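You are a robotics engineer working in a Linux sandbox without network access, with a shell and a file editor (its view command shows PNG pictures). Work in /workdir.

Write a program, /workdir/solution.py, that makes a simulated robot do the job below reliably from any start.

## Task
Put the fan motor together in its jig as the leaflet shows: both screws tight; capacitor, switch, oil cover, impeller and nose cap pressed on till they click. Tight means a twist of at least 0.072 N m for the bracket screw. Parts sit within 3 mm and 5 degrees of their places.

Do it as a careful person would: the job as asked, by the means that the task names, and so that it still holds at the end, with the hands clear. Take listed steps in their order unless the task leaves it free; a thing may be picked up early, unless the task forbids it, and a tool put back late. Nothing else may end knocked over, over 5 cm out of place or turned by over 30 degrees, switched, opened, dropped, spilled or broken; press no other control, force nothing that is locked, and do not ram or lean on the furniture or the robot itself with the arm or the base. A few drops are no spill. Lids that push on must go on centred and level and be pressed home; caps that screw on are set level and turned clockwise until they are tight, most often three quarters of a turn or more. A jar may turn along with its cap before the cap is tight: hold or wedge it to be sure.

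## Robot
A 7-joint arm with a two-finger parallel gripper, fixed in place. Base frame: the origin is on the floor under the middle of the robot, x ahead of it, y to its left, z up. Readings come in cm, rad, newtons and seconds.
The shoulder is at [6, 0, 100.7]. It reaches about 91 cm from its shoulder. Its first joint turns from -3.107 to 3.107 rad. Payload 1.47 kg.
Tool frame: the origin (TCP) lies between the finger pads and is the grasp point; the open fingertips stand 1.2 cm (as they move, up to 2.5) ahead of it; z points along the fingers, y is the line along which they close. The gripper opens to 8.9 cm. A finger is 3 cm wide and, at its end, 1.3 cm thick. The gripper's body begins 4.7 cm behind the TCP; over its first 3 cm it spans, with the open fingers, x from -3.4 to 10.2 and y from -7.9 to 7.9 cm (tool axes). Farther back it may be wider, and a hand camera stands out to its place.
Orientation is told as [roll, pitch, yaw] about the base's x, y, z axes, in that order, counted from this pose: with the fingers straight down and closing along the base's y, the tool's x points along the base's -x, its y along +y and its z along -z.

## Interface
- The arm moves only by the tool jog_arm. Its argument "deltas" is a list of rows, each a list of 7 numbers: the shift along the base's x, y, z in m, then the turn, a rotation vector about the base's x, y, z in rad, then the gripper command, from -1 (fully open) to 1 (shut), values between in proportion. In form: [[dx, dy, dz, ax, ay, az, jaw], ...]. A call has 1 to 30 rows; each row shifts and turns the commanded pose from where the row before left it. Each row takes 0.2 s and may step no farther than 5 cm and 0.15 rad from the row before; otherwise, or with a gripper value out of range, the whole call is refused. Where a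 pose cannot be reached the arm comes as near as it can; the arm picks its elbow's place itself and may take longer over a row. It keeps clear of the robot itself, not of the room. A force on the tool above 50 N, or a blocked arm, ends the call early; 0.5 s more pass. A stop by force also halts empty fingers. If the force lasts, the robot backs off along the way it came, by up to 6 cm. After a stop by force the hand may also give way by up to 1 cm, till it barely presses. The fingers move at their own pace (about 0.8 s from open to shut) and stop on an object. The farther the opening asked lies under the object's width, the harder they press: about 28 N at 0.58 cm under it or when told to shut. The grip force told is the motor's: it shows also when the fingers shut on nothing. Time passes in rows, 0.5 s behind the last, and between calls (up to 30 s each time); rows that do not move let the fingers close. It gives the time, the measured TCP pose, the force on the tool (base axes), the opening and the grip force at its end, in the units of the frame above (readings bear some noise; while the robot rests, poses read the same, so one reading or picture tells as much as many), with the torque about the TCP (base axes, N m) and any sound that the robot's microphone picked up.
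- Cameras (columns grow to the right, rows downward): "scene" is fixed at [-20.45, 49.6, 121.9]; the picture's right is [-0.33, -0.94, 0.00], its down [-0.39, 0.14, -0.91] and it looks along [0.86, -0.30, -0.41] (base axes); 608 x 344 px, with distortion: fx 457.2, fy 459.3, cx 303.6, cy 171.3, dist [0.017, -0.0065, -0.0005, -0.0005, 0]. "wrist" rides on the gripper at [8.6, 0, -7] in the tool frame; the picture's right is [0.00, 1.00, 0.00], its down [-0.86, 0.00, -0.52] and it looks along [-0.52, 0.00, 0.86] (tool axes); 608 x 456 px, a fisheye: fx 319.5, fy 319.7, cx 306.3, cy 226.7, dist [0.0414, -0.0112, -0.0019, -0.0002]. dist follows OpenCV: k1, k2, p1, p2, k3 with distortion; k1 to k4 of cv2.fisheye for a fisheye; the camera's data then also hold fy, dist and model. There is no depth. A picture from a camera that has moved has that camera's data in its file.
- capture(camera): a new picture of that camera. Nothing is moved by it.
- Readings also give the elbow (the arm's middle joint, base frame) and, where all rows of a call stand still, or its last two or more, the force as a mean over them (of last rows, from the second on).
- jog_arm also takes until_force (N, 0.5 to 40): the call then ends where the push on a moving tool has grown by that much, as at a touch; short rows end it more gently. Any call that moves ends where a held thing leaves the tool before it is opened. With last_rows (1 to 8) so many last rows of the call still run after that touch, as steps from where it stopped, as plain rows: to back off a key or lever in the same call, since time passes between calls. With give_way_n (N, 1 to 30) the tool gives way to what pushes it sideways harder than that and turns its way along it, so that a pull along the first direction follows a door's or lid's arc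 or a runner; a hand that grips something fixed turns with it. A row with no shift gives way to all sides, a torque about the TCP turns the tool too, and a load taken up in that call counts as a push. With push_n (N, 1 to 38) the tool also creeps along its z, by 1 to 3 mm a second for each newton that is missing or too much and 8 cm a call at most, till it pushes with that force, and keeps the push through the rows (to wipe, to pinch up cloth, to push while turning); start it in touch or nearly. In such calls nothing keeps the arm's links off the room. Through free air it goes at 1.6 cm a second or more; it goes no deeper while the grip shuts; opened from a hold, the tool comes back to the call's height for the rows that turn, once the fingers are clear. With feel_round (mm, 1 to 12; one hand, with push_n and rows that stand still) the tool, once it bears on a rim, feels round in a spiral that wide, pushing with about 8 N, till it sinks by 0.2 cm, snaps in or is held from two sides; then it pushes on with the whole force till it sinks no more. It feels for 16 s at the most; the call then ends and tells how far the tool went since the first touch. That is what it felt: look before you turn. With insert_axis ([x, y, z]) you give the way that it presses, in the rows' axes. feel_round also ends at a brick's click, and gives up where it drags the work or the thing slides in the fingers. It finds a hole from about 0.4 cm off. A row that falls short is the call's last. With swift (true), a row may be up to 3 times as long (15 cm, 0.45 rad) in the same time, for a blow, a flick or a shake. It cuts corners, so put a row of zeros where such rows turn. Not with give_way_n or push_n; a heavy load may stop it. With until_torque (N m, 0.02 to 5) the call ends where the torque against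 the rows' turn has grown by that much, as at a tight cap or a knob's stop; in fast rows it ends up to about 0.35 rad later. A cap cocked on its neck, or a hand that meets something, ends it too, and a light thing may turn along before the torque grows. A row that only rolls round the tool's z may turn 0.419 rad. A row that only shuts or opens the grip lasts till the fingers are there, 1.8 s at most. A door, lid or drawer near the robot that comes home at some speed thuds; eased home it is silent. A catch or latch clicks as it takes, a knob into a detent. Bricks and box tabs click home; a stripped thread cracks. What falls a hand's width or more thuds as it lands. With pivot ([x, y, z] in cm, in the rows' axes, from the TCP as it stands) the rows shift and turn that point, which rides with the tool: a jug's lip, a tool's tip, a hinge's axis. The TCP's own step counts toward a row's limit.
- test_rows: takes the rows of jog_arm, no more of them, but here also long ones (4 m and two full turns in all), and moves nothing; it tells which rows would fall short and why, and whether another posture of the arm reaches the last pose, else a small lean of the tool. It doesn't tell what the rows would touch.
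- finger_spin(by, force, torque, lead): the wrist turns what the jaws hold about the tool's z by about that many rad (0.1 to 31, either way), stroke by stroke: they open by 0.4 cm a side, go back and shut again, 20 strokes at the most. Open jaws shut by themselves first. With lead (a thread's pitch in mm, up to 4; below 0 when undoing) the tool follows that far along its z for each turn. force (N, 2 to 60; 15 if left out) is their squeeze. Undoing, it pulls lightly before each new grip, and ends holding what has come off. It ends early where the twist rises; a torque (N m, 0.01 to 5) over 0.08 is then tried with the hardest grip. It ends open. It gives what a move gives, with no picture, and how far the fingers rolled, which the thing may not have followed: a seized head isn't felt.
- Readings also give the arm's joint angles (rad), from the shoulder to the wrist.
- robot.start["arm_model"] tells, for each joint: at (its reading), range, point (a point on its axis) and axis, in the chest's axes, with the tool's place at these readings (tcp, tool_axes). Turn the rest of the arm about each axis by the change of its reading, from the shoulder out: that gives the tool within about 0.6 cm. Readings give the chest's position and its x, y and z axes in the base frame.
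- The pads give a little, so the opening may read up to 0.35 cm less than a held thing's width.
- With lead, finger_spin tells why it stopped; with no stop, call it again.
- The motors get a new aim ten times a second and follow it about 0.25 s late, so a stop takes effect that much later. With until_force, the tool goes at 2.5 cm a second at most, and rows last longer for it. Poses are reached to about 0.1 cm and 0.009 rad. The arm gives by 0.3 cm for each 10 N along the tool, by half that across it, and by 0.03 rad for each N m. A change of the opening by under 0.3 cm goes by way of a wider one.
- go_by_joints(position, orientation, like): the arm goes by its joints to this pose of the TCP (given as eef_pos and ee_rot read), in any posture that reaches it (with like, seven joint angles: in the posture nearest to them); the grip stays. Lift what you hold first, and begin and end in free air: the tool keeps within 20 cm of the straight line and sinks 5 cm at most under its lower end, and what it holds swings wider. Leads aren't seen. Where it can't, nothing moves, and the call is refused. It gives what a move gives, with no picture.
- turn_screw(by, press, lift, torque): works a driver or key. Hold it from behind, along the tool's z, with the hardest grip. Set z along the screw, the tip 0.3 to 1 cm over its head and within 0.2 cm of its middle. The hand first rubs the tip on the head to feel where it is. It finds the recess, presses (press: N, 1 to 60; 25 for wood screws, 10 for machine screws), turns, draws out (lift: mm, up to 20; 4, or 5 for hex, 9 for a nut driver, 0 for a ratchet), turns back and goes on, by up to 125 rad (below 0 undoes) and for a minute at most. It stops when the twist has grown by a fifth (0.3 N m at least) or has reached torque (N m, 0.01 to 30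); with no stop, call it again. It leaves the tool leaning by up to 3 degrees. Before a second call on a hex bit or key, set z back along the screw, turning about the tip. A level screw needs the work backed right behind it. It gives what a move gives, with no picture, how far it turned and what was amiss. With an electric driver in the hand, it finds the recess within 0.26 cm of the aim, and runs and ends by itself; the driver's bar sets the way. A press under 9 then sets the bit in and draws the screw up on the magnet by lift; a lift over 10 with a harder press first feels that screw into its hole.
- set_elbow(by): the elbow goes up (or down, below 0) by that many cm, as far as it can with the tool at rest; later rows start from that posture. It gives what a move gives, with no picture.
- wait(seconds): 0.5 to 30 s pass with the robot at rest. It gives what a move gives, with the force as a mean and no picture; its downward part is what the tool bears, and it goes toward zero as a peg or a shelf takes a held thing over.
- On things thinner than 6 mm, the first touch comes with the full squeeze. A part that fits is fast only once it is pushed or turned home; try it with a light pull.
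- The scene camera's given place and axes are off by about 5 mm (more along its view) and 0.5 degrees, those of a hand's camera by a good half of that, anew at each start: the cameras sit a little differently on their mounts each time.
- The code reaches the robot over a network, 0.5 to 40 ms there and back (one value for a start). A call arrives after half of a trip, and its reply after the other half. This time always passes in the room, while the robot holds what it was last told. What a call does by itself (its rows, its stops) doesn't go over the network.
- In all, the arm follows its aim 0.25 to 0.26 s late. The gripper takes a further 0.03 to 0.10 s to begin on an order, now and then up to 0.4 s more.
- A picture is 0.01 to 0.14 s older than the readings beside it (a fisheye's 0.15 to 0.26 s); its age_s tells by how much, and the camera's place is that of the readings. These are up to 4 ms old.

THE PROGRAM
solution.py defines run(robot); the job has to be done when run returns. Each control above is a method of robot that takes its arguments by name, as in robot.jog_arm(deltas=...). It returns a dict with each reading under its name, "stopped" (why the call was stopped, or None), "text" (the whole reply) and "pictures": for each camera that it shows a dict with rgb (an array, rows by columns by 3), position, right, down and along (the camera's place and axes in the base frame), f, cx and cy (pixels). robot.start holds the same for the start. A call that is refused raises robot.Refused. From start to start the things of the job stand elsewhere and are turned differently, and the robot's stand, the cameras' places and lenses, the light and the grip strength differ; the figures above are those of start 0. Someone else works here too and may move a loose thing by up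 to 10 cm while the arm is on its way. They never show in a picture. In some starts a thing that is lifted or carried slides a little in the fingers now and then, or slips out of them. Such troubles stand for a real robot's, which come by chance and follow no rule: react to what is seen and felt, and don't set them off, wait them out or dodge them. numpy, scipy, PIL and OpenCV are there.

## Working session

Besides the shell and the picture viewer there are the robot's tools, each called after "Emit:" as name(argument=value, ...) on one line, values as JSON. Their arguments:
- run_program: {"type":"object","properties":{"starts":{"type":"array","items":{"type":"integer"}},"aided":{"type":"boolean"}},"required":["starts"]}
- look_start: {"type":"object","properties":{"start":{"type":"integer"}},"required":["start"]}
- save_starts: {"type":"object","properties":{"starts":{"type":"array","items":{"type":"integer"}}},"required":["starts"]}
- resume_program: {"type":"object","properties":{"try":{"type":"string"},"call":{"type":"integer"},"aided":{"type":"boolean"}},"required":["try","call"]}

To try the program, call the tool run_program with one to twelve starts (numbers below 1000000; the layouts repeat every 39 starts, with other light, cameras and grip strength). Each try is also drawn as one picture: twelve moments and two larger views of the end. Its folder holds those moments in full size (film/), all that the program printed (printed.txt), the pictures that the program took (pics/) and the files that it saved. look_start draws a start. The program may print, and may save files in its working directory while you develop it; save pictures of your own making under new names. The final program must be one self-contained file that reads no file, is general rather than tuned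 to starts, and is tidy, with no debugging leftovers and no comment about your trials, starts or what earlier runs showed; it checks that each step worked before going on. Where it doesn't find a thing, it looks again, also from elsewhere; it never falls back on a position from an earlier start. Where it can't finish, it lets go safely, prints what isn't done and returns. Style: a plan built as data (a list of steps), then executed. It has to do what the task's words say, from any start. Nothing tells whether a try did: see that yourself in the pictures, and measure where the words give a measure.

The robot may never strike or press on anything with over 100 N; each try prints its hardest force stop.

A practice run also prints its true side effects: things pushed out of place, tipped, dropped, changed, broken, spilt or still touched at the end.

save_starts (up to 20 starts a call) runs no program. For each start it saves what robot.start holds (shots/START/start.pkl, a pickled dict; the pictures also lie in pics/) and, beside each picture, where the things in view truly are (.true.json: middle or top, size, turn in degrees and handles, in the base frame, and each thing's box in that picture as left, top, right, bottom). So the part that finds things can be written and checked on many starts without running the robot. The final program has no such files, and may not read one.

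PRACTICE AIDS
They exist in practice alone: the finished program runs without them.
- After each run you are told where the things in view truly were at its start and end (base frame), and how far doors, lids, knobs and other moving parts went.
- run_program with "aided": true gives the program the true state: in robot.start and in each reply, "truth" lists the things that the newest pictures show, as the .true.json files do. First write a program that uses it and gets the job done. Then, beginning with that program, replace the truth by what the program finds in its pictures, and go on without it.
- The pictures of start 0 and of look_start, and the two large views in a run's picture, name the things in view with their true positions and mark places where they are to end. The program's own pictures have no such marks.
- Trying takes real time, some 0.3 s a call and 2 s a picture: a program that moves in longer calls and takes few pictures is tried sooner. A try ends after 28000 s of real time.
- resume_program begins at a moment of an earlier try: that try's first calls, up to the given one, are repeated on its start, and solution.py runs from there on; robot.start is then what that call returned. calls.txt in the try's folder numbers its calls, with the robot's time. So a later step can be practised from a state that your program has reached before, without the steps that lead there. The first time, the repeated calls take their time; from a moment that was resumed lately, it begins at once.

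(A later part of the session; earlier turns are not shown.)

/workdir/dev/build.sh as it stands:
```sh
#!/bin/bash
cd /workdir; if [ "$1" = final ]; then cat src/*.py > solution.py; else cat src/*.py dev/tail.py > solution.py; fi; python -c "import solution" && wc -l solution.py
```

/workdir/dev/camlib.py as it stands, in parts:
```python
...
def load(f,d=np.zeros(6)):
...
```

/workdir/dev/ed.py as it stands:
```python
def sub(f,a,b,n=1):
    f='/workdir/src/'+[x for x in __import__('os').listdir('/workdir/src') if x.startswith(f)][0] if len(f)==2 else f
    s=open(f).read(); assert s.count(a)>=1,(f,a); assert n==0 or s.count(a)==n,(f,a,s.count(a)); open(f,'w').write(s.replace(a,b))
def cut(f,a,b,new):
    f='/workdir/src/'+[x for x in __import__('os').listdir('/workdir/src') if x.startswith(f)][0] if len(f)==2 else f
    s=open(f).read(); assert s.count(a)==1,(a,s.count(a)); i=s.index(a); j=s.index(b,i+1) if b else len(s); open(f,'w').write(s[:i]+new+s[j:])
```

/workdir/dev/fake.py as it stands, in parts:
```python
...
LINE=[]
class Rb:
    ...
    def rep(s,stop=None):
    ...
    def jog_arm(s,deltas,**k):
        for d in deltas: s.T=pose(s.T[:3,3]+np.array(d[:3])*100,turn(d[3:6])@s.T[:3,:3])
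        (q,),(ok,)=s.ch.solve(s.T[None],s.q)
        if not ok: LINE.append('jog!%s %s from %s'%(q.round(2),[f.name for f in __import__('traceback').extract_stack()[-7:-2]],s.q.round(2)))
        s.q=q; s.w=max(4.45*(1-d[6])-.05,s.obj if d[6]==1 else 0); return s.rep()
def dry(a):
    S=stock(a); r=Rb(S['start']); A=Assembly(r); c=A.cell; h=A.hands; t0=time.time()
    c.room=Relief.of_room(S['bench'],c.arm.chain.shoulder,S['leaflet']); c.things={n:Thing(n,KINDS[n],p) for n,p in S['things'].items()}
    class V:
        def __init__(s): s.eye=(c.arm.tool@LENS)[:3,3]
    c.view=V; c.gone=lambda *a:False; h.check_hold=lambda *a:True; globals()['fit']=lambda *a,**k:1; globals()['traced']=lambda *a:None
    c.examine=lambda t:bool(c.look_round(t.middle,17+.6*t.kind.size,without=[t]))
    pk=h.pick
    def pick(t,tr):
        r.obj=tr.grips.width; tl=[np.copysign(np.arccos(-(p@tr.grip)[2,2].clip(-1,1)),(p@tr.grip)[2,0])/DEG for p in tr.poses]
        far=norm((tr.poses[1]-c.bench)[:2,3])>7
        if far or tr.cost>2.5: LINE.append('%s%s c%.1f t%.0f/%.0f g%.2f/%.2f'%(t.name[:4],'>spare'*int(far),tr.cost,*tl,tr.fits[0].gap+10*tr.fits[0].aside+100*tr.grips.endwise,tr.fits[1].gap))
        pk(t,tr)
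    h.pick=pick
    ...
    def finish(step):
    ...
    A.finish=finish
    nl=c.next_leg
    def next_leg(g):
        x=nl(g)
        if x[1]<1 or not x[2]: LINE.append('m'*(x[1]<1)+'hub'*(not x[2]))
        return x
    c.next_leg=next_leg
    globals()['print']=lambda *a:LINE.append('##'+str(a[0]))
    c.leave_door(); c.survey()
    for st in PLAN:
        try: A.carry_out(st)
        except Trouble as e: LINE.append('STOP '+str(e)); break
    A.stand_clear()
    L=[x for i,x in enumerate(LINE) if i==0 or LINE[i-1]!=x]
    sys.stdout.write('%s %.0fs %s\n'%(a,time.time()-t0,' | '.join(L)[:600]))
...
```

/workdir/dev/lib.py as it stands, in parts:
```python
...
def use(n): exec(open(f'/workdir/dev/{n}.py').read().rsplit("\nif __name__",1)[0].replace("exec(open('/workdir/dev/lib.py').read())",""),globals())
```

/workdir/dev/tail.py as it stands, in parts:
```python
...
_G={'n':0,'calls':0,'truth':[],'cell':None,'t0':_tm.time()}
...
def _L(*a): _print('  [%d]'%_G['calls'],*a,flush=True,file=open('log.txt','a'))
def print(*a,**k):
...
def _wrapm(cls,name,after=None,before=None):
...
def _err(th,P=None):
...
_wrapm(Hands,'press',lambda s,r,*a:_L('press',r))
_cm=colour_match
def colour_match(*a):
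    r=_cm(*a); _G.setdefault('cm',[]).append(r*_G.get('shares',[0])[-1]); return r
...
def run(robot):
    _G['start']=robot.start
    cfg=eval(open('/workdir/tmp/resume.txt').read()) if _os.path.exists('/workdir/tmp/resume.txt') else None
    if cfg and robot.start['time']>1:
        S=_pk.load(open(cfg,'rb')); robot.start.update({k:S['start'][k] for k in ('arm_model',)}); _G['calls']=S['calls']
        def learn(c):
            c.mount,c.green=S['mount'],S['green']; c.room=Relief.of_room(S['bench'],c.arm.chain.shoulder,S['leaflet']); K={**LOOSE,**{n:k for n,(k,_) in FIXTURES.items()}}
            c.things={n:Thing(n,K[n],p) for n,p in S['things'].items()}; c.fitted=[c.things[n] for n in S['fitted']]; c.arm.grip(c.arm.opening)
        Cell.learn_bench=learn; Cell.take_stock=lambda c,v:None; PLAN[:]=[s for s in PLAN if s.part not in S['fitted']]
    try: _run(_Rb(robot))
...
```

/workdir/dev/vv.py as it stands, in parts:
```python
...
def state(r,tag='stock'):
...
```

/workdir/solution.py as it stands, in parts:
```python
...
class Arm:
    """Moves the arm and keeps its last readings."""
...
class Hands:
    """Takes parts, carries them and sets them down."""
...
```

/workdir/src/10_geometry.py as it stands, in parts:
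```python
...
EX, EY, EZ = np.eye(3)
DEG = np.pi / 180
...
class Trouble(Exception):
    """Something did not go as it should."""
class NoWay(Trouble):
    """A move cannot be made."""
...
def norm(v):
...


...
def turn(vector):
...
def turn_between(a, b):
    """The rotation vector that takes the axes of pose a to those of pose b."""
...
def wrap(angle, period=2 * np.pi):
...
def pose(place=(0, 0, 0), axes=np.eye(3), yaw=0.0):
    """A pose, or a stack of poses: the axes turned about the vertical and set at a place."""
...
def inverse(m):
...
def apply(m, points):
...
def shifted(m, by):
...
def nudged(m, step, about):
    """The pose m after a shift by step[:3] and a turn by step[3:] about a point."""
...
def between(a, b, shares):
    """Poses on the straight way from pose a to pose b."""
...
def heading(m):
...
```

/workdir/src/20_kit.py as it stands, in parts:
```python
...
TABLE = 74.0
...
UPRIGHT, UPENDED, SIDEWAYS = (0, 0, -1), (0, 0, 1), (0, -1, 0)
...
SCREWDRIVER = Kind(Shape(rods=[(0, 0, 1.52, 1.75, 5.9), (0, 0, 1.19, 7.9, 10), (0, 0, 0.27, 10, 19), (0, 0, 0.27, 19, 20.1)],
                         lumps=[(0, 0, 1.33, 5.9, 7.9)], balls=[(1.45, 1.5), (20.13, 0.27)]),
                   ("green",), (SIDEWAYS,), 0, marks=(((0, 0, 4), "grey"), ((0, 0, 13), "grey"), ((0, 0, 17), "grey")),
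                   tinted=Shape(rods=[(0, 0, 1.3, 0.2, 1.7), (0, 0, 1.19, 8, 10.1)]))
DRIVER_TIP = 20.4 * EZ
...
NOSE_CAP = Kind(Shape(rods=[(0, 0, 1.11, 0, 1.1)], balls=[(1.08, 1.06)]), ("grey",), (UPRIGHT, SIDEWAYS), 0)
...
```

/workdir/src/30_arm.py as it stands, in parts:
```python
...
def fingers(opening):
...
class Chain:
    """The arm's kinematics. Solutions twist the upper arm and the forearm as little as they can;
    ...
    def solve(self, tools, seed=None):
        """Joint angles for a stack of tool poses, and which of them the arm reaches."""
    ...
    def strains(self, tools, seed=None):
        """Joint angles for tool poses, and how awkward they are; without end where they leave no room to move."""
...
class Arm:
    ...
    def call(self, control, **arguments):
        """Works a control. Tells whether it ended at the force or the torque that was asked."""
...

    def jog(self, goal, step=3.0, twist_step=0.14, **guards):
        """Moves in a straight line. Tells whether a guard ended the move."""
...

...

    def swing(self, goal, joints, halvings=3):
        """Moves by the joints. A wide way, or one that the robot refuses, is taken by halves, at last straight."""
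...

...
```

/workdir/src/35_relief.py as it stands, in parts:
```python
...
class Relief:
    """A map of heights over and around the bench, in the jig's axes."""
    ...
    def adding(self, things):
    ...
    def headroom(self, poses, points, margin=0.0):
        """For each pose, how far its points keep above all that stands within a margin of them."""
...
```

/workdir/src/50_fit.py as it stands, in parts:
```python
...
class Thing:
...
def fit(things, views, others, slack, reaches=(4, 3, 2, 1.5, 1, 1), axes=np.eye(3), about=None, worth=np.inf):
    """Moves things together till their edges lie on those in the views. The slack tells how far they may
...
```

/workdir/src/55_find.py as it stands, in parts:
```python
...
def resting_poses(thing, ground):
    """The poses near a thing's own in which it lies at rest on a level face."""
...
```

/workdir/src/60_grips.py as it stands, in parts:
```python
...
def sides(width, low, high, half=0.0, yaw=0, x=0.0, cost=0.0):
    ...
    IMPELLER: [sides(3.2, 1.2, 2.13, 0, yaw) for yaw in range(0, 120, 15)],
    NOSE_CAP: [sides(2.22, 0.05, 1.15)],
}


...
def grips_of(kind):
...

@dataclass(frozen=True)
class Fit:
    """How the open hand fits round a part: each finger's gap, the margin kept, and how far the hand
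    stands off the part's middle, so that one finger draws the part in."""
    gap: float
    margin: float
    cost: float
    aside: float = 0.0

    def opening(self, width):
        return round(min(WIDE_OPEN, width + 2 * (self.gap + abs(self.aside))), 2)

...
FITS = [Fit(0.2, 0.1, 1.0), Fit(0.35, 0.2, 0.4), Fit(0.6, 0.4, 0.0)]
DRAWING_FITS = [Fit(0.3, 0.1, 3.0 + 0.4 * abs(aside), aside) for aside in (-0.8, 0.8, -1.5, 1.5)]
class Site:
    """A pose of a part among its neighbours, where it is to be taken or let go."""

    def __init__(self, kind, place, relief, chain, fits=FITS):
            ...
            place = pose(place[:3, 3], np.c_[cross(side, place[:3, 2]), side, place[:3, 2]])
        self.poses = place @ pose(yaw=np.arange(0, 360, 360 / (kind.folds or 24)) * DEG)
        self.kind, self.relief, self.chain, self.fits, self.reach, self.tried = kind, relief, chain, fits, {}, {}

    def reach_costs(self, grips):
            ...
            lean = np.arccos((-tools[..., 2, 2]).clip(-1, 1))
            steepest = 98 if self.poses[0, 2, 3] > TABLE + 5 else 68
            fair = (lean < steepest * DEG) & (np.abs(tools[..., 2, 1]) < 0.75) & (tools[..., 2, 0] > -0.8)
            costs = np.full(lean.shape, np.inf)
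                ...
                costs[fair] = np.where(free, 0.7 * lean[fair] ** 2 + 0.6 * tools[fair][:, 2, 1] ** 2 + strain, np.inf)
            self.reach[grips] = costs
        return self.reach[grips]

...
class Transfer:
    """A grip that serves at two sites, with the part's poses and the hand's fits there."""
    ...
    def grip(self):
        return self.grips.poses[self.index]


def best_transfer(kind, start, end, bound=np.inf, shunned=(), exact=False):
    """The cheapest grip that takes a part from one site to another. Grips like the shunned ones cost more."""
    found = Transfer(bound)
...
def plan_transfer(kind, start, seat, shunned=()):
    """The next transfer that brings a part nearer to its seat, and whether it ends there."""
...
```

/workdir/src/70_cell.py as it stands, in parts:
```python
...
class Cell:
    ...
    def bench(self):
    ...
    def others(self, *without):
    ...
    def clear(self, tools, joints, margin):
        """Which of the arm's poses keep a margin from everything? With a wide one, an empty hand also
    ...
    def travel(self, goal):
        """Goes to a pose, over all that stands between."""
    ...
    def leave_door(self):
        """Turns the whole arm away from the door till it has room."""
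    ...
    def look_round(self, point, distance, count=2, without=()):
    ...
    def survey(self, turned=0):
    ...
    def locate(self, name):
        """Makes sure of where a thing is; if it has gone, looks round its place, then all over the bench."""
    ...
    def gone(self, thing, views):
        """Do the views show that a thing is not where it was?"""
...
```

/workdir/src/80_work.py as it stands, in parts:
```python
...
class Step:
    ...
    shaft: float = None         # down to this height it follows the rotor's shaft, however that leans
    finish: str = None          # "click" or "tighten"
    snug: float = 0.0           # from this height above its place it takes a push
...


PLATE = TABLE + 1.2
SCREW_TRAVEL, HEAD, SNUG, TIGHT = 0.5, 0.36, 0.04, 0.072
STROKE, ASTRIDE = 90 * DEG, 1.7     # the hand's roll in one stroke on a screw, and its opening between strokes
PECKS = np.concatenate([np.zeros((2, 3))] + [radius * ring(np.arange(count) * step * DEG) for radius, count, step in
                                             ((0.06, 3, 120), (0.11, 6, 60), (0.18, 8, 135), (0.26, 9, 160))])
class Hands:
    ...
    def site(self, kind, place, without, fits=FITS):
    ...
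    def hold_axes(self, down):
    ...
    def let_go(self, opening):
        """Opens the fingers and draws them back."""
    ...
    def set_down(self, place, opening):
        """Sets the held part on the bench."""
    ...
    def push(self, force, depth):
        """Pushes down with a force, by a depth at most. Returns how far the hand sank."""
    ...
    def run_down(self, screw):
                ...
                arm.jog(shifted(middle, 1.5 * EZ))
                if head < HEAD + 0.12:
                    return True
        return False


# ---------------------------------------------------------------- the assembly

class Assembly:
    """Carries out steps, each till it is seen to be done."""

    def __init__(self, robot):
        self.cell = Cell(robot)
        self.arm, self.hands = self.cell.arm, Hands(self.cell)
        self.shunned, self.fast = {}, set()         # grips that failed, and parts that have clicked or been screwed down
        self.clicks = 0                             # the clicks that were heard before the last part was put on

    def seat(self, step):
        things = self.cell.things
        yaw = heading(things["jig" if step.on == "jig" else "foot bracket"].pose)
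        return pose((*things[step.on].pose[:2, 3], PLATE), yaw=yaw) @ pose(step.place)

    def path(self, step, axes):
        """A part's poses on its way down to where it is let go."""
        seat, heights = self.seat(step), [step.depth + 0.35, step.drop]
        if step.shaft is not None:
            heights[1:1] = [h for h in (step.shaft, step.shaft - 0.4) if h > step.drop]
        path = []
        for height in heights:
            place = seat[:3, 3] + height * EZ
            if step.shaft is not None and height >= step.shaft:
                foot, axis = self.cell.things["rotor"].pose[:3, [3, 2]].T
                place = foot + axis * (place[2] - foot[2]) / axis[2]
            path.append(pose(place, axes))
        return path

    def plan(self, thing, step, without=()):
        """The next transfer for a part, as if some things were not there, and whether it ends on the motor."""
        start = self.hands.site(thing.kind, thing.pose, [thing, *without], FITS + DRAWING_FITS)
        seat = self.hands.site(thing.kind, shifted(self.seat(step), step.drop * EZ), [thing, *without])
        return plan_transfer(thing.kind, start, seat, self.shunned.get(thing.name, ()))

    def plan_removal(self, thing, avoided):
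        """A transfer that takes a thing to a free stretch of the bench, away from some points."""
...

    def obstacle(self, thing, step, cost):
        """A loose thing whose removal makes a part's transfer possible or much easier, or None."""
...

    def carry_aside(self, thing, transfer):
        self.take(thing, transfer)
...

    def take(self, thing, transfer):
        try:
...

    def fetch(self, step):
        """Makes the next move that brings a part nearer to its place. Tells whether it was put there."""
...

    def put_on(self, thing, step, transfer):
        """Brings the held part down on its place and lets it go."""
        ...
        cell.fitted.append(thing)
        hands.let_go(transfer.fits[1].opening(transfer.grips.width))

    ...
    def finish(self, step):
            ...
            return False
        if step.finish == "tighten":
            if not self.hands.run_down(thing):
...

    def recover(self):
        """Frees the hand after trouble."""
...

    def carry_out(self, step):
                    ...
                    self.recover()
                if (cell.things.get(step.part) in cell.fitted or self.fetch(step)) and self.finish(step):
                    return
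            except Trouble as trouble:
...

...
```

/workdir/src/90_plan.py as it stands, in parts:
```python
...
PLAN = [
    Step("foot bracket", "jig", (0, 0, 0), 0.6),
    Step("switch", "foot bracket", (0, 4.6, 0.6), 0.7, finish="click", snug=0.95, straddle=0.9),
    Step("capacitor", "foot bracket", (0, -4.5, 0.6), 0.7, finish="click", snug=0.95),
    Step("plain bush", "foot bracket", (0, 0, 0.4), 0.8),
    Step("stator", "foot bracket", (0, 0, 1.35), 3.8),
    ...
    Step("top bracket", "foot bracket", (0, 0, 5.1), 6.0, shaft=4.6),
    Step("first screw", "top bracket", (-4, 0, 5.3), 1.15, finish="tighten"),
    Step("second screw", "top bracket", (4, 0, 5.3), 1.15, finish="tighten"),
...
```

```bash
cd /workdir; cat > tmp/e1.py <<'E'
exec(open('/workdir/dev/ed.py').read())
sub('20','''("green",), (SIDEWAYS,), 0, marks=(((0, 0, 4), "grey"), ((0, 0, 13), "grey"), ((0, 0, 17), "grey")),''',
'''("green",), ((0, -1, 0.068),), 0, marks=(((0, 0, 4), "grey"), ((0, 0, 13), "grey"), ((0, 0, 17), "grey")),''')
cut('30','    def jog(self, goal,','    def swing(','''    def follow(self, tools, **guards):
        """Moves through poses, one to a row. Tells whether a guard ended the move."""
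        before = np.r_[[self.aim], tools[:-1]]
        rows = np.c_[(tools - before)[:, :3, 3] / 100, turn_between(before, tools), [self.jaw] * len(tools)].tolist()
        for row in range(0, len(rows), 30):
            if self.call("jog_arm", deltas=rows[row:row + 30], **guards):
                return True
        self.aim = tools[-1]
        return False

    def jog(self, goal, step=3.0, **guards):
        """Moves in a straight line. Tells whether a guard ended the move."""
        count = np.ceil(max(1, norm((goal - self.aim)[:3, 3]) / step, norm(turn_between(self.aim, goal)) / 0.14))
        return self.follow(between(self.aim, goal, np.arange(1, count + 1) / count), **guards)

    def trim(self, goal, tolerance=0.04, tries=3, point=0 * EZ):
        """Takes out what a point in the tool's axes misses its place at a pose by."""
        for _ in range(tries):
            miss = apply(goal, point) - apply(self.tool, point)
            if np.abs(miss).max() < tolerance or norm(miss) > 0.5:
                break
            self.jog(shifted(self.aim, miss))
        self.aim = goal

''')
sub('60','''    NOSE_CAP: [sides(2.22, 0.05, 1.15)],
''','''    NOSE_CAP: [sides(2.22, 0.05, 1.15)],
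    SCREWDRIVER: [sides(3.25, 2.4, 5.6, 0, yaw + roll, cost=abs(roll) / 15) for yaw in (0, 180) for roll in (0, -15, 15)],
''')
sub('60','''        self.poses = place @ pose(yaw=np.arange(0, 360, 360 / (kind.folds or 24)) * DEG)
''','''        folds = 1 if kind is SCREWDRIVER and abs(place[2, 2]) < 0.5 else kind.folds or 24
        self.poses = place @ pose(yaw=np.arange(0, 360, 360 / folds) * DEG)
''')
sub('60','''            steepest = 98 if self.poses[0, 2, 3] > TABLE + 5 else 68
''','''            steepest = 68 if self.poses[0, 2, 3] < TABLE + 5 else 40 if self.kind is SCREWDRIVER else 98
''')
sub('80','''@dataclass(frozen=True)
class Step:''','''@dataclass(frozen=True)
class Fitting:''')
sub('80','''    finish: str = None          # "click" or "tighten"''','''    finish: str = None          # "click" or "run down"''')
sub('80','''PLATE = TABLE + 1.2
SCREW_TRAVEL, HEAD, SNUG, TIGHT = 0.5, 0.36, 0.04, 0.072
''','''@dataclass(frozen=True)
class Tightening:
    """Tightens screws with a screwdriver to a twist in N m, and lays it back."""
    part: str
    screws: tuple
    twist: float


PLATE = TABLE + 1.2
SCREW_TRAVEL, HEAD, SNUG = 0.5, 0.36, 0.04
''')
sub('80','''                if head < HEAD + 0.12:
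                    return True
        return False
''','''                if head < HEAD + 0.12:
                    return True
        return False

    def sight_driver(self):
        """Fits the held screwdriver anew, as it may have slid or swung between the fingers."""
        cell, view, tool = self.cell, self.cell.view(), self.arm.tool
        axes, trials = self.hold_axes(-EZ), []
        for slide, twist in product((0, 0.5, 1.1), (0, -0.04, 0.04, -0.1, 0.1)):
            place = nudged(tool @ cell.hold, np.r_[axes[:, 2] * slide, axes[:, 1] * twist], self.pinch)
            trial = Thing(cell.held.name, SCREWDRIVER, place)
            share = fit([trial], [view], cell.others(), (0.1, 0.05, 0.25, 0.015, 0.04, 0), (8, 6, 4, 3, 2, 1.5, 1, 1),
                        axes, self.pinch, 30)
            trials.append((share * (1 if slide or twist else 1.1), trial.pose))
        share, place = max(trials, key=first)
        if share < 0.12:
            raise Trouble("the screwdriver does not sit in the fingers as it should")
        cell.hold, self.down = inverse(tool) @ place, -tool[2, :3]

    def easiest_stroke(self, upright):
        """The held screwdriver's poses in that clockwise third of a turn which the arm makes most easily."""
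        tools = upright @ pose(yaw=np.arange(32) * 15 * DEG) @ inverse(self.cell.hold)
        joints, strain = self.arm.chain.strains(tools)
        jumps = np.abs(np.diff(joints, axis=0)).max(1)
        costs = np.where(self.cell.clear(tools, joints, -0.0 + 0.1) | True, strain, np.inf)
        costs = np.array([costs[i:i + 9].max() + 4 * jumps[i:i + 8].max() for i in range(24)])
        if costs.min() > 6:
            raise NoWay("the hand cannot go round the screw")
        return upright @ pose(yaw=(15 * costs.argmin() + np.arange(0, 121, 4)) * DEG)

    def tighten(self, screw, twist):
        """Turns a screw with the held screwdriver, the hand going round its tip. Tells whether it took a twist."""
        cell, arm = self.cell, self.arm
        stroke = self.easiest_stroke(driver_on(screw))
        cell.travel(shifted(stroke[0], 1.5 * EZ) @ inverse(cell.hold))
        for offset in PECKS[:8]:
            self.sight_driver()
            tip, start = apply(cell.hold, DRIVER_TIP), shifted(stroke[0], offset + 0.4 * EZ) @ inverse(cell.hold)
            arm.jog(start, 0.3, until_force=4)
            arm.trim(start, point=tip)
            arm.jog(shifted(start, -1.2 * EZ), 0.06, until_force=3)
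            self.push(9, 0.4)
            sunk = shifted(stroke, offset + EZ * (apply(arm.aim, tip) - apply(stroke[0], DRIVER_TIP))[2])
            tight = arm.follow(sunk @ inverse(cell.hold), until_torque=twist)
            arm.jog(shifted(arm.aim, 1.5 * EZ), 0.3)
            if tight:
                return True
            arm.follow(shifted(stroke[::-2], 1.5 * EZ) @ inverse(cell.hold))
        return False


def driver_on(screw):
    """The screwdriver's pose, upright with its tip on a screw's head."""
    return pose(apply(screw.pose, 1.99 * EZ), turn(np.pi * EX)) @ pose(-DRIVER_TIP)
''')
sub('80','''        costs = np.where(self.cell.clear(tools, joints, -0.0 + 0.1) | True, strain, np.inf)
        costs = np.array([costs[i:i + 9].max() + 4 * jumps[i:i + 8].max() for i in range(24)])
''','''        strain[~self.cell.clear(shifted(tools, 7 * EZ), joints, 1.0)] = np.inf
        costs = np.array([strain[i:i + 9].max() + 4 * jumps[i:i + 8].max() for i in range(24)])
''')
sub('80','''        self.clicks = 0                             # the clicks that were heard before the last part was put on
''','''        self.clicks = 0                             # the clicks that were heard before the last part was put on
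        self.tight, self.home = set(), None         # screws that have taken their twist, and where the screwdriver lay
''')
cut('80','    def plan(self, thing, step, without=()):','    def plan_removal','''    def plan(self, thing, goal, without=()):
        """The next transfer that brings a thing nearer to a pose, as if some things were not there,
        and whether it ends there."""
        start = self.hands.site(thing.kind, thing.pose, [thing, *without], FITS + DRAWING_FITS)
        end = self.hands.site(thing.kind, goal, [thing, *without])
        return plan_transfer(thing.kind, start, end, self.shunned.get(thing.name, ()))

''')
cut('80','    def obstacle(self','    def carry_aside','''    def obstacle(self, thing, goal, cost):
        """A loose part whose removal makes a thing's transfer possible or much easier, or None."""
        spots = np.array([thing.middle, apply(goal, thing.kind.middle)])
        near = [(norm((other.middle - spots)[:, :2]).min() - 0.5 * other.kind.size, other) for other in self.cell.loose
                if other is not thing and other.kind is not SCREWDRIVER]
        near = [other for gap, other in sorted(near, key=first) if gap < 12]
        if not near or self.plan(thing, goal, near)[0].cost > min(cost - 1.5, 99):
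            return None
        movable = []
        for other in near[:5]:
            if self.plan_removal(other, spots).grips:
                movable.append(other)
                if self.plan(thing, goal, [other])[0].cost < min(cost - 1.5, 99):
                    return other
        return movable[0] if movable and cost == np.inf else None

''')
cut('80','    def fetch(self, step):','    def put_on','''    def fetch(self, thing, goal):
        """Makes the next move that brings a thing nearer to a pose. Once the hand holds it for that pose,
        returns the transfer."""
        cell = self.cell
        for other in [other for other in cell.loose if other is not thing and cell.gone(other, cell.seen)]:
            cell.locate(other.name)
        bare, skin = Relief(cell.bench, cell.room.leaflet), thing.kind.shape.skin(0.3)
        obstacle = next((other for other in cell.loose if other is not thing and other.kind is not SCREWDRIVER
                         and bare.adding([other]).headroom(shifted(goal, 0.2 * EZ), skin, 0.3) < 0), None)
        transfer, direct = (Transfer(), False) if obstacle else self.plan(thing, goal)
        if not obstacle and transfer.cost > 4.5:
            obstacle = self.obstacle(thing, goal, transfer.cost)
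        if obstacle:
            avoided = np.array([thing.middle, apply(goal, thing.kind.middle)])
            thing = cell.locate(obstacle.name)
            transfer, direct = self.plan_removal(thing, avoided), False
        if not transfer.grips:
            transfer, direct = self.plan_removal(thing, [thing.middle]), False
        if not transfer.grips:
            raise Trouble(f"there is no way to take the {thing.name}")
        self.take(thing, transfer)
        if direct:
            return transfer
        self.hands.set_down(transfer.poses[1], transfer.opening(1))
        return None

''')
cut('80','    def carry_aside','    def take(','')
sub('80','hands.let_go(transfer.fits[1].opening(transfer.grips.width))','hands.let_go(transfer.opening(1))')
sub('60','''        return self.grips.poses[self.index]
''','''        return self.grips.poses[self.index]

    def opening(self, end):
        return self.fits[end].opening(self.grips.width)
''')
sub('80','''        if step.finish == "tighten":''','''        if step.finish == "run down":''')
sub('80','''    def recover(self):''','''    def fit_part(self, step):
        """Makes the next move with a part. Tells whether it is fast in its place."""
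        if self.cell.things.get(step.part) not in self.cell.fitted:
            thing = self.cell.locate(step.part)
            transfer = self.fetch(thing, shifted(self.seat(step), step.drop * EZ))
            if not transfer:
                return False
            self.put_on(thing, step, transfer)
        return self.finish(step)

    def use_driver(self, step):
        """Makes the next move with the screwdriver. Tells whether the screws are tight and it is back in its place."""
        slack = [self.cell.things[name] for name in step.screws if name not in self.tight]
        driver = self.cell.locate(step.part)
        self.home = driver.pose if self.home is None else self.home
        if not slack and norm(apply(driver.pose - self.home, [0 * EZ, DRIVER_TIP])).max() < 2:
            return True
        if transfer := self.fetch(driver, driver_on(slack[0]) if slack else self.home):
            for screw in slack:
                if self.hands.tighten(screw, step.twist):
                    self.tight.add(screw.name)
            end = 0 if slack else 1
            self.hands.set_down(transfer.poses[end], transfer.opening(end))
        return False

    def recover(self):''')
sub('80','''                if (cell.things.get(step.part) in cell.fitted or self.fetch(step)) and self.finish(step):
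''','''                if self.use_driver(step) if isinstance(step, Tightening) else self.fit_part(step):
''')
sub('90','Step(','Fitting(',0)
sub('90','finish="tighten"','finish="run down"',2)
sub('90','''    Fitting("flanged bush"''','''    Tightening("screwdriver", ("first screw", "second screw"), 0.11),
    Fitting("flanged bush"''')
# dry run support
sub('dev/fake.py','c.view=V;','c.view=V; h.sight_driver=lambda:None; h.push=lambda *a:0; tg=h.tighten; h.tighten=lambda s,t:(LINE.append("stroke q0 %s"%c.arm.chain.solve((h.easiest_stroke(driver_on(s))[[0,-1]]@inverse(c.hold)))[0].round(1).tolist()) if os.environ.get("V") else 0,tg(s,t),True)[2];')
sub('dev/fake.py',"s.q=q; s.w=max(4.45*(1-d[6])-.05,s.obj if d[6]==1 else 0); return s.rep()","s.q=q; s.w=max(4.45*(1-d[6])-.05,s.obj if d[6]==1 else 0); return s.rep('asked' if 'until_torque' in k else None)")
sub('dev/fake.py',"        for d in deltas: s.T=pose(s.T[:3,3]+np.array(d[:3])*100,turn(d[3:6])@s.T[:3,:3])\n","        for i,d in enumerate(deltas):\n            s.T=pose(s.T[:3,3]+np.array(d[:3])*100,turn(d[3:6])@s.T[:3,:3])\n            if i%5==4: s.q=s.ch.solve(s.T[None],s.q)[0][0]\n")
sub('dev/fake.py',"    c.leave_door(); c.survey()\n    for st in PLAN:\n","""    c.leave_door(); todo=PLAN
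    d=c.things['screwdriver']; d.pose=next(resting_poses(d,Relief(c.bench,c.room.leaflet)))
    if os.environ.get('FROM'):
        k=int(os.environ['FROM']); todo=PLAN[k:k+int(os.environ.get('N',1))]
        for st in PLAN[:k]:
            if isinstance(st,Fitting): c.things[st.part].pose=shifted(A.seat(st),-.5*EZ*('screw' in st.part)); c.fitted.append(c.things[st.part])
        c.look_round(c.bench[:3,3]+5*EZ,19)
    else: c.survey()
    for st in todo:
""")
E
python tmp/e1.py; cat dev/par.sh; ls tmp/det*.pkl | wc -l; FROM=10 V=1 timeout 550 dev/par.sh dev/fake.py 043_start42 043_start41 043_start55 043_start7 042_start45 039_start47
```

```text
#!/bin/bash
# usage: par.sh script args...  (two processes)
s=$1; shift; export OMP_NUM_THREADS=1 OPENBLAS_NUM_THREADS=1
printf "%s\n" "$@" | xargs -P2 -n1 python $s
15
043_start42 6s stroke q0 [[1.1, 0.3, -0.0, 1.6, -0.4, 1.7, -0.7], [0.6, 0.3, 0.0, 1.7, 0.5, 1.6, 0.8]] | stroke q0 [[1.0, -0.0, -0.0, 2.1, -0.7, 1.3, -1.1], [0.6, 0.5, 0.0, 1.3, 0.2, 1.9, 0.3]]
043_start41 23s scre>spare c1.9 t15/15 g0.60/0.60 | ##screwdriver: the hand cannot go round the screw | STOP the hand cannot go round the screw
043_start7 7s stroke q0 [[1.2, 0.1, -0.0, 2.0, -0.5, 1.6, -0.8], [0.6, 0.2, 0.0, 1.8, 0.4, 1.7, 0.6]] | stroke q0 [[0.9, 0.2, -0.0, 1.8, -0.4, 1.7, -0.6], [0.3, 0.1, 0.0, 1.9, 0.5, 1.6, 0.8]]
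043_start55 28s ##screwdriver: the hand cannot go round the screw | hub | ##screwdriver: the hand cannot go round the screw | STOP the hand cannot go round the screw
042_start45 21s scre>spare c1.9 t15/15 g0.60/0.60 | ##screwdriver: the hand cannot go round the screw | STOP the hand cannot go round the screw
039_start47 20s scre c3.3 t50/-38 g0.60/0.60 | ##screwdriver: the hand cannot go round the screw | STOP the hand cannot go round the screw
```

```bash
cd /workdir; cat > tmp/or.py <<'E'
exec(open('/workdir/dev/lib.py').read()); use('fake')
S=state('043_start55'); ch=Chain(S['start']); print(ch.range.T.round(2))
G=grips_of(SCREWDRIVER)[0]
for r in (40,50,58,62):
  for beta in (22.5,30,37.5):
    # tool in driver frame
    i=[i for i in range(len(G.cost)) if abs(np.arccos(G.poses[i,2,2].clip(-1,1))/DEG-beta)<1 and G.poses[i,2,0]>0]; i=min(i,key=lambda i:G.cost[i])
    up=pose((6+r,0,82),turn(np.pi*EX))@pose(-DRIVER_TIP)@pose(yaw=np.arange(24)*15*DEG)@G.poses[i]
    q,s=ch.strains(up); q2,ok=ch.solve(up); o=np.argsort(wrap(heading(up)))[::-1]
    print(r,beta,'z%.0f'%up[0,2,3],' '.join('%3s'%('%.1f'%x if x<9 else '+' if k else '-') for x,k in zip(s[o],ok[o])))
    if r==58 and beta==30: print(np.c_[heading(up)/DEG,q][o].round(1).T)
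E
python tmp/or.py
```

```text
[[-3.05 -2.02 -3.05 -0.05 -3.05 -1.66 -3.05]
 [ 3.05  2.06  3.05  3.16  3.05  3.11  3.05]]
40 22.5 z99   -   +   -   + 0.1 0.1 0.0 0.0 0.0 0.0 0.0 0.0 0.0 0.0 0.0 0.0 0.0 0.1 0.1   +   +   + 0.4 0.8
40 30 z99   -   +   +   + 0.1 0.0 0.0 0.0 0.0 0.0 0.0 0.0 0.0 0.0 0.0 0.0 0.0 0.0 0.1   -   +   + 0.2 0.7
40 37.5 z99   +   +   +   + 0.1 0.0 0.0 0.0 0.0 0.0 0.0 0.0 0.0 0.0 0.0 0.0 0.0 0.0 0.1   -   -   - 0.3 0.8
50 22.5 z99   +   + 0.1 0.1 0.0 0.0 0.0 0.0 0.0 0.0 0.0 0.0 0.0 0.0 0.0 0.0 0.0 0.0 0.0 0.1 0.1   + 0.3   +
50 30 z99   +   -   + 0.1 0.0 0.0 0.0 0.0 0.0 0.0 0.0 0.0 0.0 0.0 0.0 0.0 0.0 0.0 0.0 0.1   +   +   -   +
50 37.5 z99   +   +   + 0.1 0.0 0.1 0.1 0.1 0.0 0.2 0.6 1.0 0.6 0.2 0.0 0.1 0.1 0.1 0.0 0.1   -   +   - 0.8
58 22.5 z99   + 0.1 0.1 0.1 0.1 0.1 0.1 0.1 0.4   +   -   -   -   + 0.4 0.1 0.1 0.1 0.1 0.1 0.1 0.1 0.2   -
58 30 z99   + 0.1 0.1 0.1 0.1 0.1 0.1 0.3   +   -   -   -   -   -   + 0.3 0.1 0.1 0.1 0.1 0.1 0.1 0.1   -
[[ 165.   150.   135.   120.   105.    90.    75.    60.    45.    30.    15.     0.   -15.   -30.   -45.   -60.   -75.   -90.  -105.  -120.  -135.  -150.  -165.  -180. ]
 [   1.4    0.1    0.1    0.2    0.2    0.2    0.2    0.2    0.2    0.1    0.1    0.    -0.1   -0.1   -0.2   -0.2   -0.2   -0.2   -0.2   -0.2   -0.1   -0.1    0.     0.2]
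 [   0.8    0.1    0.1    0.2    0.3    0.4    0.6    0.7    1.     1.2    0.8    0.8    0.8    1.2    1.     0.7    0.6    0.4    0.3    0.2    0.1    0.1    0.     0. ]
 [  -1.7   -0.    -0.    -0.    -0.    -0.    -0.    -0.    -0.    -0.    -0.    -0.     0.     0.     0.     0.     0.     0.     0.     0.     0.     0.    -0.    -0.2]
 [   2.     2.     1.9    1.8    1.7    1.5    1.2    1.     0.5    0.2    0.8    0.8    0.8    0.2    0.5    1.     1.2    1.5    1.7    1.8    1.9    2.     2.1    2.1]
 [   1.1   -0.5   -0.6   -0.6   -0.6   -0.5   -0.4   -0.4   -0.3   -0.2   -0.1    0.     0.1    0.2    0.3    0.4    0.4    0.5    0.6    0.6    0.6    0.5    0.3    0. ]
 [   0.8    0.6    0.8    1.     1.2    1.4    1.6    1.8    2.     2.3    2.     2.     2.     2.3    2.     1.8    1.6    1.4    1.2    1.     0.8    0.6    0.5    0.4]
 [   2.7   -2.2   -1.9   -1.6   -1.4   -1.2   -1.1   -0.9   -0.7   -0.5   -0.2   -0.     0.2    0.5    0.7    0.9    1.1    1.2    1.4    1.6    1.9    2.2    2.6    3.1]]
58 37.5 z99   +   - 0.1 0.1 0.1 0.1 0.1 1.1   -   -   -   -   -   -   - 1.1 0.1 0.1 0.1 0.1 0.1   + 0.1   -
62 22.5 z99   + 0.1 0.1 0.1 0.1 0.1 0.3   +   -   -   -   -   -   -   -   + 0.3 0.1 0.1 0.1 0.1 0.1 0.4   +
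62 30 z99   + 0.1 0.1 0.1 0.1 0.1 0.5   -   -   -   -   -   -   -   -   - 0.5 0.1 0.1 0.1 0.1 0.1 0.2   +
62 37.5 z99   +   + 0.1 0.1 0.1 0.1 1.1   -   -   -   -   -   -   -   -   - 1.1 0.1 0.1 0.1 0.1   + 0.1   +
```

```bash
cd /workdir; cat > tmp/e1.py <<'E'
exec(open('/workdir/dev/ed.py').read())
sub('60','''        folds = 1 if kind is SCREWDRIVER and abs(place[2, 2]) < 0.5 else kind.folds or 24
''','''        self.driving = kind is SCREWDRIVER and place[2, 2] < -0.9
        folds = 1 if kind is SCREWDRIVER and not self.driving else kind.folds or 24
''')
sub('60','''            steepest = 68 if self.poses[0, 2, 3] < TABLE + 5 else 40 if self.kind is SCREWDRIVER else 98
''','''            steepest = 40 if self.driving else 98 if self.poses[0, 2, 3] > TABLE + 5 else 68
''')
sub('60','''            self.reach[grips] = costs
''','''            self.reach[grips] = np.max([np.roll(costs, -k, 1) for k in range(8 if self.driving else 1)], 0)
''')
sub('60','''    """A pose of a part among its neighbours, where it is to be taken or let go."""
''','''    """A pose of a thing among its neighbours, where it is to be taken or let go. A lying screwdriver keeps
    its side down; round an upright one the hand must be able to make a stroke."""
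''')
cut('80','    def easiest_stroke','    def tighten','''    def easiest_stroke(self, upright):
        """The held screwdriver's poses in the clockwise stroke, of over a quarter turn, that the arm makes most easily."""
        tools = upright @ pose(yaw=np.arange(31) * 15 * DEG) @ inverse(self.cell.hold)
        joints, strain = self.arm.chain.strains(tools)
        strain[~self.cell.clear(shifted(tools, 7 * EZ), joints, 1.0)] = np.inf
        jumps = np.abs(np.diff(joints, axis=0)).max(1)
        costs = np.array([strain[i:i + 8].max() + 4 * jumps[i:i + 7].max() for i in range(24)])
        if costs.min() > 6:
            raise NoWay("the hand cannot go round the screw")
        return upright @ pose(yaw=(15 * costs.argmin() + np.linspace(0, 105, 29)) * DEG)

''')
E
python tmp/e1.py; FROM=10 V=1 timeout 550 dev/par.sh dev/fake.py 043_start41 043_start55 042_start45 039_start47 0 10 13 20 33 37 29 22
```

```text
043_start55 5s scre c2.6 t64/-23 g0.60/0.60 | stroke q0 [[0.8, 0.4, -0.0, 1.5, -0.3, 1.6, -0.7], [0.5, 0.4, 0.0, 1.5, 0.3, 1.6, 0.7]] | stroke q0 [[0.7, 0.2, -0.0, 1.7, -0.4, 1.3, -1.3], [0.4, 0.6, 0.0, 1.1, 0.1, 1.8, 0.2]]
043_start41 9s scre>spare c1.9 t15/15 g0.60/0.60 | stroke q0 [[0.8, 0.6, 0.0, 1.1, 0.2, 1.8, 0.6], [0.8, 0.0, 0.0, 2.0, 0.4, 0.8, 2.2]] | stroke q0 [[0.7, 0.7, 0.0, 1.0, 0.2, 1.8, 0.5], [0.7, 0.1, 0.0, 2.0, 0.4, 0.9, 2.0]] | scre>spare c1.9 t15/15 g0.60/0.60
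042_start45 9s scre>spare c1.9 t15/15 g0.60/0.60 | stroke q0 [[0.7, 0.6, 0.0, 1.1, 0.2, 1.8, 0.5], [0.7, 0.0, 0.0, 2.0, 0.4, 0.8, 2.1]] | stroke q0 [[0.8, 0.0, -0.0, 2.0, -0.4, 0.8, -2.1], [0.8, 0.6, -0.0, 1.1, -0.2, 1.8, -0.5]] | scre>spare c1.9 t15/15 g0.60/0.60
039_start47 9s scre>spare c2.0 t18/18 g0.60/0.60 | stroke q0 [[0.5, 0.6, 0.0, 1.1, 0.2, 1.8, 0.6], [0.6, 0.0, 0.0, 2.0, 0.4, 0.8, 2.2]] | stroke q0 [[0.6, 0.1, -0.0, 2.0, -0.3, 0.8, -2.3], [0.7, 0.7, -0.0, 1.0, -0.2, 1.8, -0.7]] | scre>spare c2.0 t18/18 g0.60/0.60
10 5s scre c3.6 t57/-30 g0.60/0.60 | stroke q0 [[1.1, 0.6, 0.0, 1.1, 0.0, 1.9, 0.1], [0.9, -0.0, -0.0, 2.1, 0.6, 1.1, 1.4]] | stroke q0 [[0.9, 0.7, 0.0, 0.9, 0.2, 2.0, 0.4], [0.8, -0.1, -0.0, 2.2, 0.6, 0.8, 1.8]]
0 9s scre>spare c2.3 t18/18 g0.60/0.60 | scre c2.6 t64/-23 g0.60/0.60 | stroke q0 [[0.7, 0.0, -0.0, 2.0, -0.3, 0.8, -2.3], [0.7, 0.7, -0.0, 1.1, -0.2, 1.8, -0.6]] | stroke q0 [[0.3, 0.7, 0.0, 1.0, 0.3, 1.7, 0.8], [0.5, 0.1, -0.1, 2.0, 0.2, 0.7, 2.6]] | scre>spare c2.3 t18/18 g0.60/0.60
13 9s scre>spare c2.1 t15/15 g0.60/0.60 | stroke q0 [[0.8, 0.6, 0.0, 1.1, 0.2, 1.8, 0.6], [0.8, 0.0, 0.0, 2.0, 0.4, 0.8, 2.2]] | stroke q0 [[0.7, 0.7, 0.0, 1.0, 0.2, 1.8, 0.5], [0.7, 0.1, 0.0, 2.0, 0.4, 0.9, 2.0]] | scre>spare c2.1 t15/15 g0.60/0.60
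20 8s scre>spare c1.9 t15/15 g0.60/0.60 | stroke q0 [[0.9, 0.0, -0.0, 2.0, -0.4, 0.9, -2.0], [0.9, 0.7, -0.0, 1.0, -0.2, 1.8, -0.5]] | stroke q0 [[0.7, 0.0, -0.0, 2.0, -0.4, 0.8, -2.2], [0.7, 0.6, -0.0, 1.1, -0.2, 1.8, -0.6]] | scre>spare c1.9 t15/15 g0.60/0.60
33 4s stroke q0 [[0.7, 0.4, -0.0, 1.5, -0.3, 1.5, -0.8], [0.4, 0.4, 0.0, 1.4, 0.2, 1.6, 0.7]] | stroke q0 [[0.6, 0.2, -0.0, 1.8, -0.4, 1.2, -1.4], [0.4, 0.7, 0.0, 1.0, 0.0, 1.9, 0.1]]
37 9s scre>spare c1.8 t15/15 g0.60/0.60 | stroke q0 [[0.9, 0.0, -0.0, 2.0, -0.4, 0.9, -2.0], [0.9, 0.6, -0.0, 1.1, -0.2, 1.8, -0.5]] | stroke q0 [[0.7, 0.0, -0.0, 2.0, -0.4, 0.8, -2.2], [0.7, 0.6, -0.0, 1.1, -0.2, 1.8, -0.6]] | scre>spare c1.8 t15/15 g0.60/0.60
29 5s stroke q0 [[0.9, 0.3, -0.0, 1.7, -0.3, 1.6, -0.7], [0.4, 0.3, 0.0, 1.7, 0.3, 1.6, 0.7]] | stroke q0 [[0.7, 0.4, -0.0, 1.5, -0.3, 1.7, -0.6], [0.3, 0.3, 0.0, 1.6, 0.4, 1.6, 0.7]]
22 5s stroke q0 [[0.9, 0.3, -0.0, 1.6, -0.3, 1.7, -0.6], [0.5, 0.2, 0.0, 1.7, 0.4, 1.6, 0.7]] | stroke q0 [[0.8, 0.2, -0.0, 1.6, -0.4, 1.6, -0.7], [0.4, 0.3, 0.0, 1.6, 0.3, 1.7, 0.6]]
```

```bash
cd /workdir; cat > tmp/e1.py <<'E'
exec(open('/workdir/dev/ed.py').read())
sub('dev/tail.py',"PLAN[:]=[s for s in PLAN if s.part not in S['fitted']]","PLAN[:]=PLAN[1+max(i for i,s in enumerate(PLAN) if s.part in S['fitted'] or s.part.replace(' ','_') in cfg):]")
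sub('dev/tail.py',"_cm=colour_match\n","""def _sight(s,r):
    c=s.cell; _L('sight v%d w %.2f'%(_G['n'],s.arm.opening),'shares %.2f max %.2f'%(_G['shares'][0],max(_G['shares'])),'tip moved',apply(c.hold-_G['hold'],DRIVER_TIP).round(2),'butt',(c.hold-_G['hold'])[:3,3].round(2),_err(c.held,s.arm.tool@c.hold))
_wrapm(Hands,'sight_driver',_sight,lambda s:_G.update(hold=s.cell.hold,shares=[]))
def _tip(): c=_G['cell']; return '%s F%s'%((apply(c.arm.tool@c.hold,DRIVER_TIP)-_G['head']).round(2),np.round(c.arm.reply['wrist_force']).astype(int))
def _yaws(): return [int(t['yaw']) for t in _G['cell'].arm.robot.capture(camera='wrist').get('truth',[]) if t['name']=='bracket screw'] if _G['truth'] else ''
_follow=Arm.follow
def _follow2(s,tools,**k):
    a=s.tool; r=_follow(s,tools,**k)
    if 'head' in _G and (k.get('until_torque') or r): _L('  drv',{n:v for n,v in k.items()},r,'%.0f deg'%(norm(turn_between(a,s.tool))/DEG),_tip(),_yaws() if k.get('until_torque') else '')
    return r
Arm.follow=_follow2
_tighten=Hands.tighten
def _tighten2(s,screw,twist):
    _G['head']=apply(screw.pose,1.99*EZ)
    try: r=_tighten(s,screw,twist); _L('tighten',screw.name,r); return r
    finally: _G.pop('head')
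Hands.tighten=_tighten2
_cm=colour_match
""")
E
python tmp/e1.py; cat > tmp/x1.py <<'E'
PLAN[:]=[s for s in PLAN[:11]]
_f3=Arm.follow
def _f4(s,tools,**k):
    if 'head' not in _G or not k.get('until_torque'): return _f3(s,tools,**k)
    _L('yaws',_yaws())
    fine=np.concatenate([between(a,b,[1/3,2/3,1]) for a,b in zip(tools[:-1],tools[1:])]); i=0
    while _G.setdefault('thr',[.04,.06,.07,.08,.09,.11,.13]):
        if not _f3(s,fine[i:i+30],until_torque=_G['thr'][0]):
            i+=30
            if i>=len(fine): return False
            continue
        _G['thr'].pop(0); i=max(0,norm(turn_between(s.tool,fine)).argmin()-3); s.follow(fine[i:i+1]); i+=1
    _G.pop('thr'); return True
Arm.follow=_f4
E
dev/build.sh; cat tmp/x1.py >> solution.py; echo "'/workdir/runs/043_start42/state_second_screw.pkl'" > tmp/resume.txt; python -c "
import pickle;print(pickle.load(open('runs/043_start42/state_second_screw.pkl','rb'))['calls'])"; grep -n 'second screw: done' runs/043_start42/log.txt; sed -n '1,3p;975,985p' runs/043_start42/calls.txt | cut -c1-200
```

```text
2306 solution.py
973
134:  [973] ## second screw: done
1 1.0 s wait
2 1.0 s capture
3 5.2 s go_by_joints
975 1523.7 s jog_arm
976 1524.7 s wait
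977 1524.8 s capture
978 1530.2 s go_by_joints
979 1531.6 s go_by_joints
980 1532.7 s wait
981 1532.7 s capture
982 1535.0 s jog_arm
983 1536.3 s go_by_joints
984 1537.3 s wait
985 1537.3 s capture
```

Emit:
resume_program(try="043_start42", call=973, aided=true)

```text
start 42: the program ran to its end; ended at 2113 s after 352 calls; force stops 1, the hardest at 50 N; side effects: none; picture: runs/044_start42/film.png
truly, at the start (base frame, cm): motor foot bracket middle [17.2, 47.7, 76.8], turned 44.0 degrees; plain bush middle [29.6, 41.0, 74.8], turned -93.0 degrees; wound stator middle [32.5, 52.1, 75.8], turned -18.0 degrees; rotor middle [47.1, 28.0, 79.3], turned 176.0 degrees; shaft spacer middle [46.1, 13.2, 74.5], turned 61.0 degrees; motor top bracket middle [38.8, 58.9, 74.6], turned 122.0 degrees; flanged bush middle [55.9, 13.9, 74.8], turned 103.0 degrees; run capacitor middle [51.7, 33.0, 74.7], turned 50.0 degrees; bracket screw middle [45.0, 51.7, 75.0], turned 1.0 degrees; speed switch middle [48.4, 18.5, 74.7], turned 45.0 degrees; oil cover middle [66.8, 21.6, 74.6], turned -50.0 degrees; fan impeller middle [48.6, 44.0, 75.1], turned -45.0 degrees; nose cap middle [41.8, 15.9, 75.0], turned 18.0 degrees; green cross screwdriver middle [64.5, 31.7, 75.5], turned -45.0 degrees
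truly, at the end (base frame, cm): motor foot bracket middle [38.3, 31.1, 78.0], turned -46.0 degrees; wound stator middle [38.2, 31.1, 78.3], turned -46.0 degrees; rotor middle [38.2, 31.1, 81.0], turned -162.0 degrees; shaft spacer middle [38.2, 31.2, 80.1], turned 96.0 degrees; motor top bracket middle [38.3, 31.1, 80.9], turned -47.0 degrees; flanged bush middle [55.9, 13.9, 74.8], turned 103.0 degrees; run capacitor middle [35.0, 27.9, 77.4], turned -46.0 degrees; bracket screw middle [35.5, 34.0, 81.0], turned 21.0 degrees; bracket screw middle [41.0, 28.2, 81.0], turned -53.0 degrees; speed switch middle [41.6, 34.2, 77.3], turned 134.0 degrees; oil cover middle [66.8, 21.6, 74.6], turned -50.0 degrees; fan impeller middle [48.6, 44.0, 75.1], turned -45.0 degrees; nose cap middle [41.8, 15.9, 75.0], turned 18.0 degrees; green cross screwdriver middle [64.7, 31.5, 75.5], turned -45.0 degrees; protection card middle [22.1, 62.7, 76.3], turned -45.0 degrees; leaflet middle [63.8, 53.8, 87.3], turned -46.0 degrees
```

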